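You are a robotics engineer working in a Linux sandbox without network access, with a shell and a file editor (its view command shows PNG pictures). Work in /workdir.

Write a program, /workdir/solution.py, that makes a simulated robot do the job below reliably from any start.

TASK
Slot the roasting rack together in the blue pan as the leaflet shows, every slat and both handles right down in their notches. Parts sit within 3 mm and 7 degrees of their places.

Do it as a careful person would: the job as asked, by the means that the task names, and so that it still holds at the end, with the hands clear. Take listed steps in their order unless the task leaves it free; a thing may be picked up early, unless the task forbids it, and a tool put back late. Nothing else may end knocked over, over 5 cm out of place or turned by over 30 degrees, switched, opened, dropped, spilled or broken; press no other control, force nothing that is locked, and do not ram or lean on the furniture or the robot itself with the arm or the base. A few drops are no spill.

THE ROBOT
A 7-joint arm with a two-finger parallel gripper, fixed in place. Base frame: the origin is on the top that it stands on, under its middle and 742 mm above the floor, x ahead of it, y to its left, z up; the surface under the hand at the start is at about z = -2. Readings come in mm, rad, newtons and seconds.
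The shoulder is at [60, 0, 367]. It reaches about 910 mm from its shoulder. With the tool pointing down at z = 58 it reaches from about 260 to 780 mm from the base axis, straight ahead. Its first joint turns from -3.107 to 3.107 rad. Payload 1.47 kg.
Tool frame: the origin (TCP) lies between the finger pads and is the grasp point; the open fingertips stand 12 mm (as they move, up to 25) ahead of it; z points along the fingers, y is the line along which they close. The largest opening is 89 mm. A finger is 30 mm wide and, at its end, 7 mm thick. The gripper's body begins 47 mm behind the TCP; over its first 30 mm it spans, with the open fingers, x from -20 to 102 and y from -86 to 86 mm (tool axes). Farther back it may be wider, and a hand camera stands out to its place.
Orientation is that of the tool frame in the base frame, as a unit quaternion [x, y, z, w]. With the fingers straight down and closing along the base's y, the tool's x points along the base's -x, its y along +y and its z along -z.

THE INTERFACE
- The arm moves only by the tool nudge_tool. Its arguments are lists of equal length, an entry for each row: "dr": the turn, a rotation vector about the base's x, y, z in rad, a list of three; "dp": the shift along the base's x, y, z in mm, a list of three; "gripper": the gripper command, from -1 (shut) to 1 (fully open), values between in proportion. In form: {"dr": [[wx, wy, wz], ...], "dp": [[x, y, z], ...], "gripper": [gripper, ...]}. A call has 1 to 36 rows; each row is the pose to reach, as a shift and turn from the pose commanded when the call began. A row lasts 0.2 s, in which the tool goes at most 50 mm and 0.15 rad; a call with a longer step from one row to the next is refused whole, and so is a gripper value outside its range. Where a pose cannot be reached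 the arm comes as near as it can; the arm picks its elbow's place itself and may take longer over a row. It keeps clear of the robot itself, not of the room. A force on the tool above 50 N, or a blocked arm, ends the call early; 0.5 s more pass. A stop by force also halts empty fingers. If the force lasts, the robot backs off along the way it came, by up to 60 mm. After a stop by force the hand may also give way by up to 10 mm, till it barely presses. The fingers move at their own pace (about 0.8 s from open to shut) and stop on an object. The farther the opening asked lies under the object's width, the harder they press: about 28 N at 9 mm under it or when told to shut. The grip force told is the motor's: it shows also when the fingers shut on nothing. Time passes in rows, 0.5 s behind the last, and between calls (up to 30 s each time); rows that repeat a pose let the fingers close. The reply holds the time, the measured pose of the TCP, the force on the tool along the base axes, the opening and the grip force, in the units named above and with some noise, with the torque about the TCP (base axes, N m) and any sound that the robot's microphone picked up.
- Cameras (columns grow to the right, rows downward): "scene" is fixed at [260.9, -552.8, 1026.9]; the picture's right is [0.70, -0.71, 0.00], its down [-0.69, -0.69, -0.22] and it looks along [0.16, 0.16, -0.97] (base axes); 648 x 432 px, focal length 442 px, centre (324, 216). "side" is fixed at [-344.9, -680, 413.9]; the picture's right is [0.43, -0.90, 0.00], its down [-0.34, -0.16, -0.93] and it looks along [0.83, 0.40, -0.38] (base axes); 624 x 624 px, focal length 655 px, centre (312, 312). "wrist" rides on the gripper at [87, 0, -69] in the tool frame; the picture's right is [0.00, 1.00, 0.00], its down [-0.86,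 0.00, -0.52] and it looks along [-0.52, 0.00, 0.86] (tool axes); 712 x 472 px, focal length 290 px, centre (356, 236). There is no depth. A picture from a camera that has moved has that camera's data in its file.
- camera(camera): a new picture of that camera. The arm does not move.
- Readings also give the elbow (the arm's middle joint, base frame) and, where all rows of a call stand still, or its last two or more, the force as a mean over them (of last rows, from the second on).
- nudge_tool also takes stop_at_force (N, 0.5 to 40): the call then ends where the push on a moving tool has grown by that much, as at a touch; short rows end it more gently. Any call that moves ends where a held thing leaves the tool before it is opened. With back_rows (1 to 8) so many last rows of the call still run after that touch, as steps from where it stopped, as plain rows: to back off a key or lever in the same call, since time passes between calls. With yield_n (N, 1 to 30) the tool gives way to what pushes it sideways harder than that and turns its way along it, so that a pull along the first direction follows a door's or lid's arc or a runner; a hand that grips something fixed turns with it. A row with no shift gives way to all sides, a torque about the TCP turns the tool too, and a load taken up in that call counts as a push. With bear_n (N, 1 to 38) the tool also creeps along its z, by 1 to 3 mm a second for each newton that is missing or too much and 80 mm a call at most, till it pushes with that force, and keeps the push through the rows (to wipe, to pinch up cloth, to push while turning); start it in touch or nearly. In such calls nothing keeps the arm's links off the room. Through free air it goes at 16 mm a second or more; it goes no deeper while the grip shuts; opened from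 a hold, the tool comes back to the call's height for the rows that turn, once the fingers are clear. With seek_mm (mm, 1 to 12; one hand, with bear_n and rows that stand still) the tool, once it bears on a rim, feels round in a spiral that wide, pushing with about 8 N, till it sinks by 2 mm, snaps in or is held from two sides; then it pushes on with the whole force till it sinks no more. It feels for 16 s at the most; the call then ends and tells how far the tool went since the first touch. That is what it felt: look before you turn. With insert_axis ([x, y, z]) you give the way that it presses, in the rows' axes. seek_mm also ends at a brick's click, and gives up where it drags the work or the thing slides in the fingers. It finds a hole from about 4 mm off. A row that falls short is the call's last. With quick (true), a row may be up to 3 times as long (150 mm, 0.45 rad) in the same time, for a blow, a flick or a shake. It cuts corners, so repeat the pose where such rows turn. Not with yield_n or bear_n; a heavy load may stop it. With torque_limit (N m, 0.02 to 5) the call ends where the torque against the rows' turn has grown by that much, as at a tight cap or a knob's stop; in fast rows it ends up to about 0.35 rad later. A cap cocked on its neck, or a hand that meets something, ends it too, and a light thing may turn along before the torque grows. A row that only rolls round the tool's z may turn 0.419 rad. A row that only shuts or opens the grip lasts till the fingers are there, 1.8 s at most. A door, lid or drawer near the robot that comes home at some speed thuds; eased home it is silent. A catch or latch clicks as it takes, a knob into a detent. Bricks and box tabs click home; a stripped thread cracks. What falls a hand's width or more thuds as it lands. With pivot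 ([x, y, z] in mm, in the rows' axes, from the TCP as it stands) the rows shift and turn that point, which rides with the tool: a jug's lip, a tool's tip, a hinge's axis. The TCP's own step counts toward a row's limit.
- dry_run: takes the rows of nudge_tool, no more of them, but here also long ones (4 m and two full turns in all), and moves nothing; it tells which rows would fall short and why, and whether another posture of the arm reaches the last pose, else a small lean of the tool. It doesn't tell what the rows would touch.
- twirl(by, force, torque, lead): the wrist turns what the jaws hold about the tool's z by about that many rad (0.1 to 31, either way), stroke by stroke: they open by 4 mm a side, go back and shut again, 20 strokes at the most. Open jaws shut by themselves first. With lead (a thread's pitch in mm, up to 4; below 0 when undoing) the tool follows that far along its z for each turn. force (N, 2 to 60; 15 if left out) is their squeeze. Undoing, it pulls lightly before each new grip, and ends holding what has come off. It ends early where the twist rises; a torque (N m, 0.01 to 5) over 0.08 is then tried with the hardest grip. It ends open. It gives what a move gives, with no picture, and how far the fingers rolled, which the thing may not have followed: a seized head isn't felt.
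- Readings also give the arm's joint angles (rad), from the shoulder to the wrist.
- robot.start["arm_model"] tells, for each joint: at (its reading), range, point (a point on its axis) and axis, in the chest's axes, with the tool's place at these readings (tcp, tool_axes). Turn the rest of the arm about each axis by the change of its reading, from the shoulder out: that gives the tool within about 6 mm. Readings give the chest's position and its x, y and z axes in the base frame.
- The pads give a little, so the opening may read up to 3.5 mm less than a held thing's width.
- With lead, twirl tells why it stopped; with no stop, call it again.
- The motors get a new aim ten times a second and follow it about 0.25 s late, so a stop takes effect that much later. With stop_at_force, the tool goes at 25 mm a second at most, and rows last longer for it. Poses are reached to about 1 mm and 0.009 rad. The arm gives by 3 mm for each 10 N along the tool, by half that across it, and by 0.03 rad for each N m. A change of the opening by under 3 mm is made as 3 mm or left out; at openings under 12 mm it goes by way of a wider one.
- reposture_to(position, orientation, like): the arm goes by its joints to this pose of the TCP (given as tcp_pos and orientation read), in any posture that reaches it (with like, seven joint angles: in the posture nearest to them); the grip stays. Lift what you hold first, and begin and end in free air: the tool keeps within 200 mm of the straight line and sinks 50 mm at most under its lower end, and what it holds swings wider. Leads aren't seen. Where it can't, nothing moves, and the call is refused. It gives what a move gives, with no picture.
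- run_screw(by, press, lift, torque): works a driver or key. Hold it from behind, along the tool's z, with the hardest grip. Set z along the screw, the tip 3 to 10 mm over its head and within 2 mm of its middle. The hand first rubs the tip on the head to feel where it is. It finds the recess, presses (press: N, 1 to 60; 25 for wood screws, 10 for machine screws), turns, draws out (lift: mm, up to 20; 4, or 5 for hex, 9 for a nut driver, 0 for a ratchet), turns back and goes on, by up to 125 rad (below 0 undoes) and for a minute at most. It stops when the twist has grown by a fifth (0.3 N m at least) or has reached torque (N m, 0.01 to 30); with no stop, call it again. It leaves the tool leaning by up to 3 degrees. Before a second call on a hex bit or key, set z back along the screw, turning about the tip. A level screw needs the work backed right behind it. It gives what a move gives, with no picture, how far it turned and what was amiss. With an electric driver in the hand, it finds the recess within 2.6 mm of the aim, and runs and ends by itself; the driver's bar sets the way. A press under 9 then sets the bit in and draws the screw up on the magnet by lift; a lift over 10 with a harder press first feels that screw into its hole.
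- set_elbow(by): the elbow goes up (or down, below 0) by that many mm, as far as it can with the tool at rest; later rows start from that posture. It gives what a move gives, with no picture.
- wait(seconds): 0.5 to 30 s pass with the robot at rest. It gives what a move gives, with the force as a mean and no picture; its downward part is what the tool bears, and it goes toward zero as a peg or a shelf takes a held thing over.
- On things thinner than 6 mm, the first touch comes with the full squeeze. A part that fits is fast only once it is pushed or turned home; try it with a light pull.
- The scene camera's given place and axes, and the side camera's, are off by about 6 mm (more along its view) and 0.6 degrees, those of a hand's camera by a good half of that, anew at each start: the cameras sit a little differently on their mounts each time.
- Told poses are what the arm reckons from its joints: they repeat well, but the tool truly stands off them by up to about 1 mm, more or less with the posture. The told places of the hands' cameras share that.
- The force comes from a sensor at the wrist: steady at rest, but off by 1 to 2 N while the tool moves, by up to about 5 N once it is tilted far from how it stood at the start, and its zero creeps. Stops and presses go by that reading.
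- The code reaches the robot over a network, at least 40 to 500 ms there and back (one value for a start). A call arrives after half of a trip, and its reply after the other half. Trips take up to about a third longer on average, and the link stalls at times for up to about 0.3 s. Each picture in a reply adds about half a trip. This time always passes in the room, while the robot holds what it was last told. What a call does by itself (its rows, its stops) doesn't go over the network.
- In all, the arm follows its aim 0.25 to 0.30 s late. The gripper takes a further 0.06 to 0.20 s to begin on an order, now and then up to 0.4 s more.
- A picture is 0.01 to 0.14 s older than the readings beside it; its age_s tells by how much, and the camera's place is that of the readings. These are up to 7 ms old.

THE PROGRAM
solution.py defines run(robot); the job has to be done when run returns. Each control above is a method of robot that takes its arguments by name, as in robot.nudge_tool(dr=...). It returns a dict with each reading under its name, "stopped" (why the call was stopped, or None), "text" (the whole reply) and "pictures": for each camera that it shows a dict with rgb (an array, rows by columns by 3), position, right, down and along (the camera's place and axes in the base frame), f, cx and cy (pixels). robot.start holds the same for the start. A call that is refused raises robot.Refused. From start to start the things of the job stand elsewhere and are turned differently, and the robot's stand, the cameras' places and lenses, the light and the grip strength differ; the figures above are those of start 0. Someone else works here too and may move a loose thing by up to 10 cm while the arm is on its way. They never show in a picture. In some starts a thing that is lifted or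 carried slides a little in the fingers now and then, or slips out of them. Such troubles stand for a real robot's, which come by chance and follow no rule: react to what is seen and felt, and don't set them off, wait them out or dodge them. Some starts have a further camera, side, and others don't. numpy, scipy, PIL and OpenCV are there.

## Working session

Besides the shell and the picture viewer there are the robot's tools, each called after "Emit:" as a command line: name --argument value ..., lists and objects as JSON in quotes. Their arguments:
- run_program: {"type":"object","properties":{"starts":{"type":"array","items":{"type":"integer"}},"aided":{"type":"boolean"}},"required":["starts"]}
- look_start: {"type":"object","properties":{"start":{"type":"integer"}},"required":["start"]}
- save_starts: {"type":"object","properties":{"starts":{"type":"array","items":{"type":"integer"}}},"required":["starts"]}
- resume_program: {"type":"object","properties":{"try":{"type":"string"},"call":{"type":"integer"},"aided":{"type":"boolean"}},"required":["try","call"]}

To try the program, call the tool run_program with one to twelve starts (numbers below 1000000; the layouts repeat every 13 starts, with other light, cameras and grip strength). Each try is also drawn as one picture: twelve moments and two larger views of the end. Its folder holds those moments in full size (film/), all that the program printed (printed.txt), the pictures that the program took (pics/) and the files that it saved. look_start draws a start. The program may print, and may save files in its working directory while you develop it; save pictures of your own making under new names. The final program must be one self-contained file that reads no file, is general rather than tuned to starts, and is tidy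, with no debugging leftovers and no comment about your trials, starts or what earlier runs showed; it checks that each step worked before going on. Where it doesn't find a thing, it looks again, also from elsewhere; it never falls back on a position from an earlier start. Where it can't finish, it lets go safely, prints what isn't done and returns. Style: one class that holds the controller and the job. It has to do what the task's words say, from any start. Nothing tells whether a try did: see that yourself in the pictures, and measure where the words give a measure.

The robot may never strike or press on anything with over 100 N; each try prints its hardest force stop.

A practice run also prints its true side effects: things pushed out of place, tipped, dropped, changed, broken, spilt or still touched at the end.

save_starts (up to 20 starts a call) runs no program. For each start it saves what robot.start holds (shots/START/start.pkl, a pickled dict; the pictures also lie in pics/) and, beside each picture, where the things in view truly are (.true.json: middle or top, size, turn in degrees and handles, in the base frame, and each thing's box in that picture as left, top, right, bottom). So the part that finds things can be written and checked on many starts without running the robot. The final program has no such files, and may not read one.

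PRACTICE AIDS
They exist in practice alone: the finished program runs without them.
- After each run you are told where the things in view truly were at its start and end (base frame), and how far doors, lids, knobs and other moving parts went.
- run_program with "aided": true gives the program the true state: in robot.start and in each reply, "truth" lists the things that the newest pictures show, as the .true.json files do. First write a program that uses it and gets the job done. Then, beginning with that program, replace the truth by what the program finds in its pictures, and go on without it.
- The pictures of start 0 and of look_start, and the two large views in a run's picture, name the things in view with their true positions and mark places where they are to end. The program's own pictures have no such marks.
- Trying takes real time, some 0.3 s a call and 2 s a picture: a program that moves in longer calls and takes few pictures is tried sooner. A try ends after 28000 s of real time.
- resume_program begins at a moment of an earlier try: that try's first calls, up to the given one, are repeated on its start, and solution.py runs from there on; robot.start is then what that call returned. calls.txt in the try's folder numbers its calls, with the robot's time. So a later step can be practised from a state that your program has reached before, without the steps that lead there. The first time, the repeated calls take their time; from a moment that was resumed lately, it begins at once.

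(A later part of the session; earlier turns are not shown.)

```bash
cd /workdir && wc -l sol.py dev/*.py && ls runs | tail -30
```

```text
  1028 sol.py
    67 dev/base.py
    38 dev/cal1.py
    34 dev/cal2.py
    16 dev/e1.py
    49 dev/e2.py
    29 dev/e3.py
    26 dev/e4.py
    10 dev/ed.py
    27 dev/geo.py
    12 dev/mk.py
    27 dev/off.py
    56 dev/p.py
     9 dev/sheet.py
     9 dev/show.py
  1021 dev/sol_v1.py
  1051 dev/sol_v2.py
    15 dev/t.py
    12 dev/tr.py
   123 dev/wrap.py
  3659 total
002_start0
003_start2
005_start2
006_start0
006_start1
006_start5
006_start7
006_start8
006_start9
007_start0
007_start2
008_start0
008_start2
008_start3
008_start5
008_start8
008_start9
009_start0
009_start1
009_start2
009_start4
009_start5
009_start7
009_start8
009_start9
```

```bash
cd /workdir && sed -n 1,520p sol.py
```

```text
"""Slots the roasting rack together in the blue pan, in the leaflet's order.

Lengths are in mm, angles in rad, forces in N. A pose on the table is (x, y, yaw) in the base
frame. The x axis of a part runs along it, that of a board along its slots, and that of the pan
along its long side, as the slats will. Heights count from the table or from a part's lower edge.
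"""
from types import SimpleNamespace

import cv2
import numpy as np
from scipy import ndimage
from scipy.optimize import least_squares
from scipy.spatial.transform import Rotation

UP = np.array([0.0, 0.0, 1.0])

# The arm and the hand.
SHOULDER = np.array([60.0, 0.0, 367.0])
WRIST_BACK, WRIST_ASIDE, WRIST_REACH = 246.7, 76.0, 640.0
NEAREST, EASY_REACH = 205.0, (235.0, 690.0)
MAX_TWIST = 2.4
STAND = (-135.0, 135.0, -145.0, 230.0)
MAX_OPENING, FINGERTIP = 89.0, 24.0
GIVE_ACROSS, GIVE_ALONG, GIVE_TURN = 0.15, 0.35, 0.03
CARRY_HEIGHT, SURVEY_HEIGHT = 200.0, 345.0

# The pan, the boards and the parts.
RIM_HALF, RIM_HEIGHT, PAN_FLOOR = (147.1, 124.6), 36.0, 4.0
BOARD_TOP, BLOCK_AT = 12.0, 60.0
PLATE_AT, NOTCH_PITCH, NOTCH_RISE, LOWEST_SEAT = 95.0, 24.0, 5.43, 28.0
BAR_HEIGHT, RED_HEIGHT = 22.0, 58.0

# half: half length; top: height of the upper edge at the middle and at the end; crown: where
# shut fingertips land on the middle; grip: height of the TCP; entry: depth of the joint.
PLATE = SimpleNamespace(name="plate", half=106.0, top=(42.0, 66.0), crown=45.4, grip=44.0,
                        thick=3.0, jaws=24.0, entry=19.0)
SLAT = SimpleNamespace(name="slat", half=114.0, top=(22.0, 22.0), crown=22.0, grip=29.0,
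                       thick=3.0, jaws=19.0, entry=18.0)
HANDLE = SimpleNamespace(name="handle", half=114.0, top=(22.0, 22.0), crown=65.0, grip=62.0,
                         thick=14.0, jaws=34.0, entry=18.0)


class Unfinished(Exception):
    """A step could not be brought to a good end."""


class Slipped(Unfinished):
    """The held part has left the fingers."""


def wrap(angle):
    return (angle + np.pi) % (2 * np.pi) - np.pi


def heading(yaw):
    return np.array([np.cos(yaw), np.sin(yaw), 0.0])


def turn(vector):
    return Rotation.from_rotvec(vector).as_matrix()


def turn_between(old, new):
    return Rotation.from_matrix(new @ old.T).as_rotvec()


def upright(yaw):
    """The tool pointing down, with its x axis (the camera's side) along yaw."""
    ahead = heading(yaw)
    return np.column_stack([ahead, np.cross(-UP, ahead), -UP])


def bearing(point):
    return np.arctan2(point[1] - SHOULDER[1], point[0] - SHOULDER[0])


def radius(points):
    return np.linalg.norm(np.asarray(points)[..., :2] - SHOULDER[:2], axis=-1)


def within(point, near, far):
    """The point, moved along its bearing into the given ring round the shoulder."""
    flat = SHOULDER + heading(bearing(point)) * np.clip(radius(point), near, far)
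    return np.array([flat[0], flat[1], point[2]])


def farthest(height):
    """How far from the shoulder the upright tool easily goes at that height."""
    return WRIST_ASIDE - 10 + np.sqrt(WRIST_REACH ** 2 - (height + WRIST_BACK - SHOULDER[2]) ** 2)


def lean_and_twist(point, rot):
    """Splits an orientation into its lean from upright and the roll that the wrist needs."""
    axis = np.cross(-UP, rot[:, 2])
    sine = np.linalg.norm(axis)
    lean = axis * np.arctan2(sine, -rot[2, 2]) / max(sine, 1e-9)
    ahead = turn(-lean) @ rot[:, 0]
    return lean, wrap(bearing(point) - np.arctan2(ahead[1], ahead[0]))


def reachable(point, rot):
    wrist = point - WRIST_BACK * rot[:, 2] - SHOULDER
    along = wrist @ rot[:, 2]
    across = np.linalg.norm(wrist - along * rot[:, 2])
    return (np.hypot(across - WRIST_ASIDE, along) <= WRIST_REACH and radius(point) >= NEAREST
            and abs(lean_and_twist(point, rot)[1]) <= MAX_TWIST)


def placed(pose, points):
    """Points given in a thing's own frame, in the frame in which it has that pose."""
    return np.asarray(points, float) @ turn(UP * pose[2]).T + [pose[0], pose[1], 0.0]


def shifted(pose, change):
    """A pose moved and turned in its own frame."""
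    return np.array([*placed(pose, [change[0], change[1], 0.0])[:2], pose[2] + change[2]])


def relative(pose, points):
    """The inverse of placed."""
    return (np.asarray(points, float) - [pose[0], pose[1], 0.0]) @ turn(UP * pose[2])


def outline(half, count, corner=0.0):
    """Points along the four sides of a rectangle, and the outward normals there."""
    points, normals = [], []
    for axis in (0, 1):
        run = np.linspace(-1, 1, count) * (half[1 - axis] - corner)
        for side in (-1, 1):
            normal = np.eye(3)[axis] * side
            points.append(normal * half[axis] + np.outer(run, np.eye(3)[1 - axis]))
            normals.append(np.tile(normal, (count, 1)))
    return np.vstack(points), np.vstack(normals)


def gap_between(pose_a, half_a, pose_b, half_b):
    """The clearance of two rectangles; below zero where they overlap."""
    gaps = []
    for pose, half, other, other_half in ((pose_a, half_a, pose_b, half_b),
                                          (pose_b, half_b, pose_a, half_a)):
        corners = relative(pose, placed(other, outline(other_half, 2)[0]))[:, :2]
        gaps += [*(corners.min(0) - half), *(-corners.max(0) - half)]
    return max(gaps)


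def grid(xs, ys, z):
    """Points indexed [x, y]; z is one height, or one for each x."""
    x, y = np.meshgrid(xs, ys, indexing="ij")
    return np.stack([x, y, np.zeros_like(x) + np.reshape(z, (-1, 1))], axis=-1)


def axes_of(picture):
    axes = np.column_stack([picture["right"], picture["down"], picture["along"]])
    return Rotation.from_matrix(axes).as_matrix()


def peak(values):
    """The index of the largest value, with its fraction."""
    i = int(np.argmax(values))
    if i in (0, len(values) - 1):
        return float(i)
    before, top, after = values[i - 1:i + 2]
    return i + 0.5 * (before - after) / min(before - 2 * top + after, -1e-9)


class RackBuilder:
    """The controller and the job."""

    def __init__(self, robot):
        self.robot = robot
        self.reading = robot.start
        self.aim, self.aim_rot = self.tool()
        self.jaws = MAX_OPENING
        self.table = 0.0
        picture = robot.start["pictures"]["wrist"]
        self.camera_place = (picture["position"] - self.aim) @ self.aim_rot
        self.camera_axes = self.aim_rot.T @ axes_of(picture)
        self.mount = np.zeros(6)
        self.pan = SimpleNamespace(name="pan", half=RIM_HALF, pose=None, home=None)
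        self.slat_board = self.new_board("slat board", 117.5, 31.0, [SLAT] * 7)
        self.plate_board = self.new_board("plate board", 110.0, 50.0,
                                          [HANDLE, HANDLE, PLATE, PLATE])
        self.things = [self.pan, self.slat_board, self.plate_board]
        self.seats = self.leaflet()
        self.surveys = []
        self.held = None

    @staticmethod
    def new_board(name, half_width, pitch, kinds):
        slots = [SimpleNamespace(y=pitch * (i - (len(kinds) - 1) / 2), kind=kind)
                 for i, kind in enumerate(kinds)]
        return SimpleNamespace(name=name, half=(130.0, half_width), pose=None, home=None,
                               slots=slots)

    @staticmethod
    def leaflet():
        """The parts' places in the pan: plates, slats from the middle outward, handles."""
        seats = [SimpleNamespace(kind=PLATE, at=np.array([side * PLATE_AT, 0, PAN_FLOOR]),
                                 yaw=np.pi / 2, done=False) for side in (1, -1)]
        for notch in (0, 1, -1, 2, -2, 3, -3, 4, -4):
            at = np.array([0, notch * NOTCH_PITCH, LOWEST_SEAT + abs(notch) * NOTCH_RISE])
            seats.append(SimpleNamespace(kind=HANDLE if abs(notch) == 4 else SLAT, at=at,
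                                         yaw=0.0, done=False))
        return seats

    def note(self, *words):  # DEV
        pass  # DEV

    # ---------------------------------------------------------------- moving

    def tool(self):
        return (np.array(self.reading["tcp_pos"], float),
                Rotation.from_quat(self.reading["orientation"]).as_matrix())

    def world(self, pose, points):
        return placed(pose, points) + UP * self.table

    def follow(self, path, **options):
        """Sends poses as rows and keeps track of the commanded pose. True if it was stopped."""
        for first in range(0, len(path), 36):
            rows = path[first:first + 36]
            self.reading = self.robot.nudge_tool(
                dp=[(point - self.aim).tolist() for point, _ in rows],
                dr=[turn_between(self.aim_rot, rot).tolist() for _, rot in rows],
                gripper=[2 * self.jaws / MAX_OPENING - 1] * len(rows), **options)
            if self.held and not self.grips(self.held.thick):
                self.aim, self.aim_rot = self.tool()
                self.held = None
                raise Slipped("a part slipped out of the fingers")
            if not self.reading["stopped"]:
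                self.aim, self.aim_rot = rows[-1]
                continue
            way = rows[-1][0] - self.aim
            if options and way @ way > 0.01:
                share = (self.tool()[0] - self.aim) @ way / (way @ way)
                self.aim = self.aim + share * way
                self.aim_rot = turn(np.clip(share, 0, 1)
                                    * turn_between(self.aim_rot, rows[-1][1])) @ self.aim_rot
            else:
                self.aim, self.aim_rot = self.tool()
            return True
        return False

    def move(self, point, rot=None, step=40.0, dwell=0, **options):
        """A straight move, by step mm a row. True if it was stopped."""
        rot = self.aim_rot if rot is None else rot
        way, spin = point - self.aim, turn_between(self.aim_rot, rot)
        count = int(max(np.linalg.norm(way) / step, np.linalg.norm(spin) / 0.13)) + 1
        shares = list(np.arange(1, count + 1) / count) + [1.0] * dwell
        return self.follow([(self.aim + s * way, turn(s * spin) @ self.aim_rot) for s in shares],
                           **options)

    def travel(self, point, rot, height=CARRY_HEIGHT):
        """Up, across and down to a pose in free air, the wrist rolling within its range."""
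        level = max(self.table + height, point[2])
        far = farthest(level)
        start = within([*self.aim[:2], max(level, self.aim[2])], NEAREST, far)
        end = within([*point[:2], level], NEAREST, far)
        lean0, twist0 = lean_and_twist(self.aim, self.aim_rot)
        lean1, twist1 = lean_and_twist(point, rot)
        twist0 += 2 * np.pi * round((self.reading["joint angles"][6] - twist0) / (2 * np.pi))
        shares = np.linspace(0, 1, 200)
        fine = [(self.aim + s * (start - self.aim), self.aim_rot) for s in shares]
        for s in shares:
            spot = within(start + s * (end - start), min(300.0, *radius([start, end])), far)
            yaw = bearing(spot) - twist0 - s * (twist1 - twist0)
            fine.append((spot, turn(lean0 + s * (lean1 - lean0)) @ upright(yaw)))
        fine += [(end + s * (point - end), rot) for s in shares]
        path = fine[:1]
        for here, ahead in zip(fine, fine[1:]):
            if (np.linalg.norm(ahead[0] - path[-1][0]) > 45
                    or np.trace(ahead[1] @ path[-1][1].T) < 1 + 2 * np.cos(0.14)):
                path.append(here)
        if self.follow(path[1:] + [(point, rot)] * 2):
            raise Unfinished("the arm was stopped on its way: " + self.reading["stopped"])
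        if self.off_aim() > 1:
            self.unwind(point, rot)
        spot, spot_rot = self.tool()
        self.aim = self.aim + 0.3 * (spot - self.aim)
        self.aim_rot = turn(0.3 * turn_between(self.aim_rot, spot_rot)) @ self.aim_rot

    def off_aim(self):
        """How far the tool is from the commanded pose; 1 is more than free air explains."""
        point, rot = self.tool()
        return max(np.linalg.norm(point - self.aim) / 5,
                   np.linalg.norm(turn_between(rot, self.aim_rot)) / 0.03)

    def unwind(self, point, rot):
        """Takes the pose with the elbow up and the wrist in the middle of its range."""
        like = [bearing(point), 0.2, 0.0, 2.0, 0.0, 1.0, lean_and_twist(point, rot)[1]]
        self.note('unwind', self.reading['joint angles'], self.off_aim())  # DEV
        try:
            self.reading = self.robot.reposture_to(
                position=point.tolist(), like=[float(angle) for angle in like],
                orientation=Rotation.from_matrix(rot).as_quat().tolist())
        except self.robot.Refused:
            if self.off_aim() > 1:
                raise Unfinished("the arm cannot reach a place that it needs") from None
            return
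        self.aim, self.aim_rot = self.tool()

    def set_jaws(self, opening):
        self.jaws = opening
        self.move(self.aim, dwell=1)

    def load(self):
        """The force and the torque on the tool at rest."""
        self.move(self.aim, dwell=1)
        return np.array([*self.reading["ft_force"], *self.reading["torque"]])

    def grips(self, thickness):
        return max(1.2, thickness - 3.5) < self.reading["opening"] < thickness + 3.0

    def lower_to(self, height, force, step=2.0):
        """Goes down till it really presses on something, and tells how far above it ended."""
        free = self.reading["ft_force"][2]
        for _ in range(6):
            before = self.tool()[0][2]
            stopped = self.move(np.array([*self.aim[:2], height]), step=step,
                                stop_at_force=force)
            if (not stopped or before - self.tool()[0][2] < 0.5
                    or self.reading["ft_force"][2] - free > force / 2):
                break
        return self.tool()[0][2] - height

    # ---------------------------------------------------------------- seeing

    def look(self, camera="wrist"):
        return self.view_of(self.robot.camera(camera=camera)["pictures"][camera], camera)

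    def view_of(self, picture, camera):
        """A picture with its camera, the colour cues, and the hand blanked out."""
        rgb = np.asarray(picture["rgb"], np.float32)
        red, green, blue = np.moveaxis(cv2.GaussianBlur(rgb, (0, 0), 0.8) + 6, 2, 0)
        view = SimpleNamespace(
            on_hand=camera == "wrist", place=np.array(picture["position"], float),
            axes=axes_of(picture), focal=picture["f"],
            centre=np.array([picture["cx"], picture["cy"]]) - 0.5,
            rgb=rgb.copy(), warm=(red - blue) / (red + blue), light=np.log(red + green + blue),
            yellow=0.6 * np.log(green / blue) - np.log(red / green))
        if view.on_hand:
            rot = view.axes @ self.camera_axes.T
            view.tool = view.place - rot @ self.camera_place, rot
            hidden = self.hand_mask(view)
            for cue in (view.rgb, view.warm, view.light, view.yellow):
                cue[hidden] = np.nan
        return view

    def hand_mask(self, view):
        point, rot = view.tool
        inner = self.reading["opening"] / 2
        finger = ((-1, 27), (10, 27), (20, -16), (20, -22), (-1, -16))
        link = ((3, -15), (20, -20), (45, -35), (58, -52), (3, -52))
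        solids = [[(x, side * (inner + y), z) for x in (-16, 18) for y, z in profile]
                  for profile in (finger, link) for side in (-1, 1)]
        solids.append([(x, y, z) for x, z in ((22, -45), (40, -75)) for y in (-90, 90)])
        mask = np.zeros(view.warm.shape, np.uint8)
        for solid in solids:
            pixels = self.project(view, point + np.array(solid) @ rot.T)
            cv2.fillConvexPoly(mask, cv2.convexHull(np.round(pixels).astype(np.int32)), 1)
        return mask > 0

    def camera_pose(self, view, mount=None):
        if not view.on_hand:
            return view.place, view.axes
        mount = self.mount if mount is None else mount
        return view.place + view.axes @ mount[:3], view.axes @ turn(mount[3:])

    def camera_ahead(self):
        """How far along the tool's x axis the hand camera sits."""
        return self.camera_place[0] + self.camera_axes[0] @ self.mount[:3]

    def project(self, view, points, mount=None):
        place, axes = self.camera_pose(view, mount)
        seen = (points - place) @ axes
        return seen[..., :2] / np.maximum(seen[..., 2:], 1.0) * view.focal + view.centre

    def sample(self, view, cue, points):
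        """A cue at a 2-D array of points in space; NaN where the picture doesn't show them."""
        pixels = np.clip(self.project(view, points), -9, 9999).astype(np.float32)
        return cv2.remap(getattr(view, cue), pixels, None, cv2.INTER_LINEAR,
                         borderMode=cv2.BORDER_CONSTANT, borderValue=(np.nan,) * 3)

    def pattern(self, thing, slack):
        """What a thing looks like: (cue, contrast, a, b), the cue being higher at a than at b."""
        if thing is self.pan:
            points, normals = outline(thing.half, 8, corner=25)
            return [("warm", 0.3, p + n * reach + UP * 26, p - n * reach + UP * 26)
                    for p, n in zip(points, normals) for reach in (8, 18)]
        points, normals = outline(thing.half, 7, corner=10)
        pairs = [("yellow", 0.07, p - n * reach + UP * 10, p + n * reach + UP * 10)
                 for p, n in zip(points, normals) for reach in (slack + 1, slack + 6)]
        for slot in thing.slots:
            foot = np.array([0.0, slot.y, BOARD_TOP])
            for side in (-1, 1):
                if slot.kind is PLATE:
                    pairs += [("light", 0.6, foot + [side * 120, 0, 0], foot + [side * x, 0, 26])
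                              for x in (15, 35, 55, 75, 90, 98)]
                elif slot.kind:
                    stations = (-106, -80, 80, 106) + ((-30, 30) if slot.kind is SLAT else ())
                    pairs += [("warm", 0.15, foot + [x, side * 10, BAR_HEIGHT],
                               foot + [x, 0, BAR_HEIGHT]) for x in stations]
                if slot.kind is HANDLE:
                    red = foot + UP * RED_HEIGHT
                    pairs += [("yellow", 0.4, red + [x, side * 16, 0], red + [x, side * 3, 0])
                              for x in np.linspace(-32, 32, 9)]
                    pairs += [("yellow", 0.4, red + [side * 48, y, 0], red + [side * 32, y, 0])
                              for y in (-3, 0, 3)]
        return pairs

    def match(self, thing, views, centre, span, yaws, cell):
        """The pose near centre at which the views show most of the thing's pattern, and the
        share of the pattern that agrees there."""
        pairs = self.pattern(thing, cell)
        steps, border = int(span / cell), int(215 / cell)
        size = 2 * steps + 1
        axis = np.arange(-steps - border, steps + border + 1) * cell
        ends = np.array([pair[2:] for pair in pairs])
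        scores = np.zeros((len(yaws), size, size), np.float32)
        for view in views:
            planes = {(cue, z): self.sample(view, cue, grid(centre[0] + axis, centre[1] + axis,
                                                            self.table + z))
                      for cue, z in {(p[0], end[2]) for p in pairs for end in p[2:]}}
            for score, yaw in zip(scores, yaws):
                cells = np.round(placed((0, 0, yaw), ends)[..., :2] / cell).astype(int) + border
                for (cue, contrast, a, b), ((ax, ay), (bx, by)) in zip(pairs, cells):
                    vote = (planes[cue, a[2]][ax:ax + size, ay:ay + size]
                            - planes[cue, b[2]][bx:bx + size, by:by + size]) / contrast
                    score += np.clip(cv2.patchNaNs(vote, 0), -1, 1)
        k, i, j = np.unravel_index(np.argmax(ndimage.gaussian_filter(scores, 0.7)), scores.shape)
        pose = np.array([centre[0] + (i - steps) * cell, centre[1] + (j - steps) * cell, yaws[k]])
        shown = sum(np.isfinite(self.sample(view, "warm", self.world(pose, ends))).all(1).sum()
                    for view in views)
        return pose, scores[k, i, j] / max(shown, 0.4 * len(pairs))

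    def find(self, thing, views, centre, span, yaws):
        """A wide search and a fine one; the thing's pose is updated if it is really there."""
        pose, _ = self.match(thing, views, centre, span, yaws, 8.0 if thing is self.pan else 4.0)
        pose, share = self.match(thing, views, pose, 9, pose[2] + np.arange(-6, 7) * 0.01, 1.0)
        self.note('find', thing.name, pose, share)  # DEV
        if share > 0.55:
            thing.pose = pose
        return share > 0.55

    def find_again(self, thing, view):
        return self.find(thing, [view], thing.pose, 130, thing.pose[2] + np.arange(-12, 13) * 0.05)

    def vantage(self, thing, aside, height):
        """A pose with the camera just inside one edge of a thing, looking back over it."""
        quarters = range(0, 4, 1 if thing is self.pan else 2)
        quarter = max(quarters,
                      key=lambda q: np.cos(thing.pose[2] + q * np.pi / 2 - bearing(thing.pose)))
        yaw = thing.pose[2] + quarter * np.pi / 2
        point = self.world([*thing.pose[:2], yaw],
                           [thing.half[quarter % 2] - 12 - self.camera_ahead(), aside, height])
        return within(point, EASY_REACH[0], farthest(point[2])), upright(yaw)

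    def inspect(self, thing):
        """Looks at a thing from above, and from other places if it isn't found at once."""
        for aside, height in ((0, CARRY_HEIGHT), (0, SURVEY_HEIGHT), (90, 300.0), (-90, 300.0)):
            self.travel(*self.vantage(thing, aside, height))
            view = self.look()
            if self.find_again(thing, view) and (thing is not self.pan or self.fit_rim([view])):
                return view
        raise Unfinished("the %s is not to be found" % thing.name)

    def rim_edges(self, view, reach):
        """Where the rim meets what lies behind it: rim points, pixels, normals in the picture."""
        local, normals = outline(RIM_HALF, 30, corner=28)
        local += UP * RIM_HEIGHT
        eye = relative(self.pan.pose, self.camera_pose(view)[0])
        offsets = np.arange(-reach - 3, reach + 3.1, 0.25)
        lines = self.world(self.pan.pose, local[:, None] + offsets[:, None] * normals[:, None])
        colours = self.sample(view, "rgb", lines)
        warmth = colours[..., 0] - colours[..., 2]
        rises = ndimage.gaussian_filter1d(warmth, 3, axis=1, order=1, mode="nearest")
        found = []
        for point, normal, profile, rise in zip(local, normals, warmth, rises):
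            if (eye - point) @ normal > -2 or np.isfinite(rise).mean() < 0.8:
                continue
            at = peak(np.nan_to_num(rise))
            if not 8 < at < len(offsets) - 9 or not profile[int(at) + 8] - profile[int(at) - 8] > 15:
                continue
            edge = point + normal * (offsets[0] + 0.25 * at)
            ends = self.project(view, self.world(self.pan.pose, [edge, edge + np.cross(UP, normal)]))
            run = (ends[1] - ends[0]) / np.linalg.norm(ends[1] - ends[0])
            found.append([*point, *ends[0], run[1], -run[0]])
        return np.reshape(found, (-1, 7))

    def fit_rim(self, views, reaches=(14, 5, 2), calibrate=False, touched=None):
        """Fits the pan's pose to its rim. With calibrate, the hand camera's mount and the
        table's height are fitted too; touched is that height as the fingers felt it."""
        before = self.pan.pose, self.table, self.mount
        state = np.array([*self.pan.pose, self.table, *self.mount])
        prior = np.array([*self.pan.pose, self.table if touched is None else touched, *[0] * 6])
        spread = np.array([30, 30, 0.3, 1.0, 20, 20, 20, 0.04, 0.04, 0.04])
        if calibrate:
            spread[3] = 40 if touched is None else 0.05
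        free = 10 if calibrate else 4

        def misses(values):
            full = np.concatenate([values, state[free:]])
            rows = [((self.project(view, placed(full, e[:, :3]) + UP * full[3], full[4:])
                      - e[:, 3:5]) * e[:, 5:]).sum(1) for view, e in zip(views, edges)]
            return np.concatenate(rows + [((full - prior) / spread)[:free]])

        for reach in reaches:
            edges = [self.rim_edges(view, reach) for view in views]
            fit = least_squares(misses, state[:free], loss="cauchy", f_scale=0.15 * reach,
                                x_scale=spread[:free])
            state[:free] = fit.x
            self.pan.pose = state[:3].copy()
            if calibrate:
                self.table, self.mount = state[3], state[4:].copy()
        agreeing = np.vstack(edges)[np.abs(fit.fun[:-free]) < 0.7]
        counts = [np.isclose(np.abs(agreeing[:, axis]), RIM_HALF[axis]).sum() for axis in (0, 1)]
        self.note('rim', state[:free], counts, len(fit.fun) - free, np.median(np.abs(fit.fun)))  # DEV
        if min(counts) < 4 + 4 * len(views) or len(agreeing) < 0.6 * (len(fit.fun) - free):
            self.pan.pose, self.table, self.mount = before
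            return False
```

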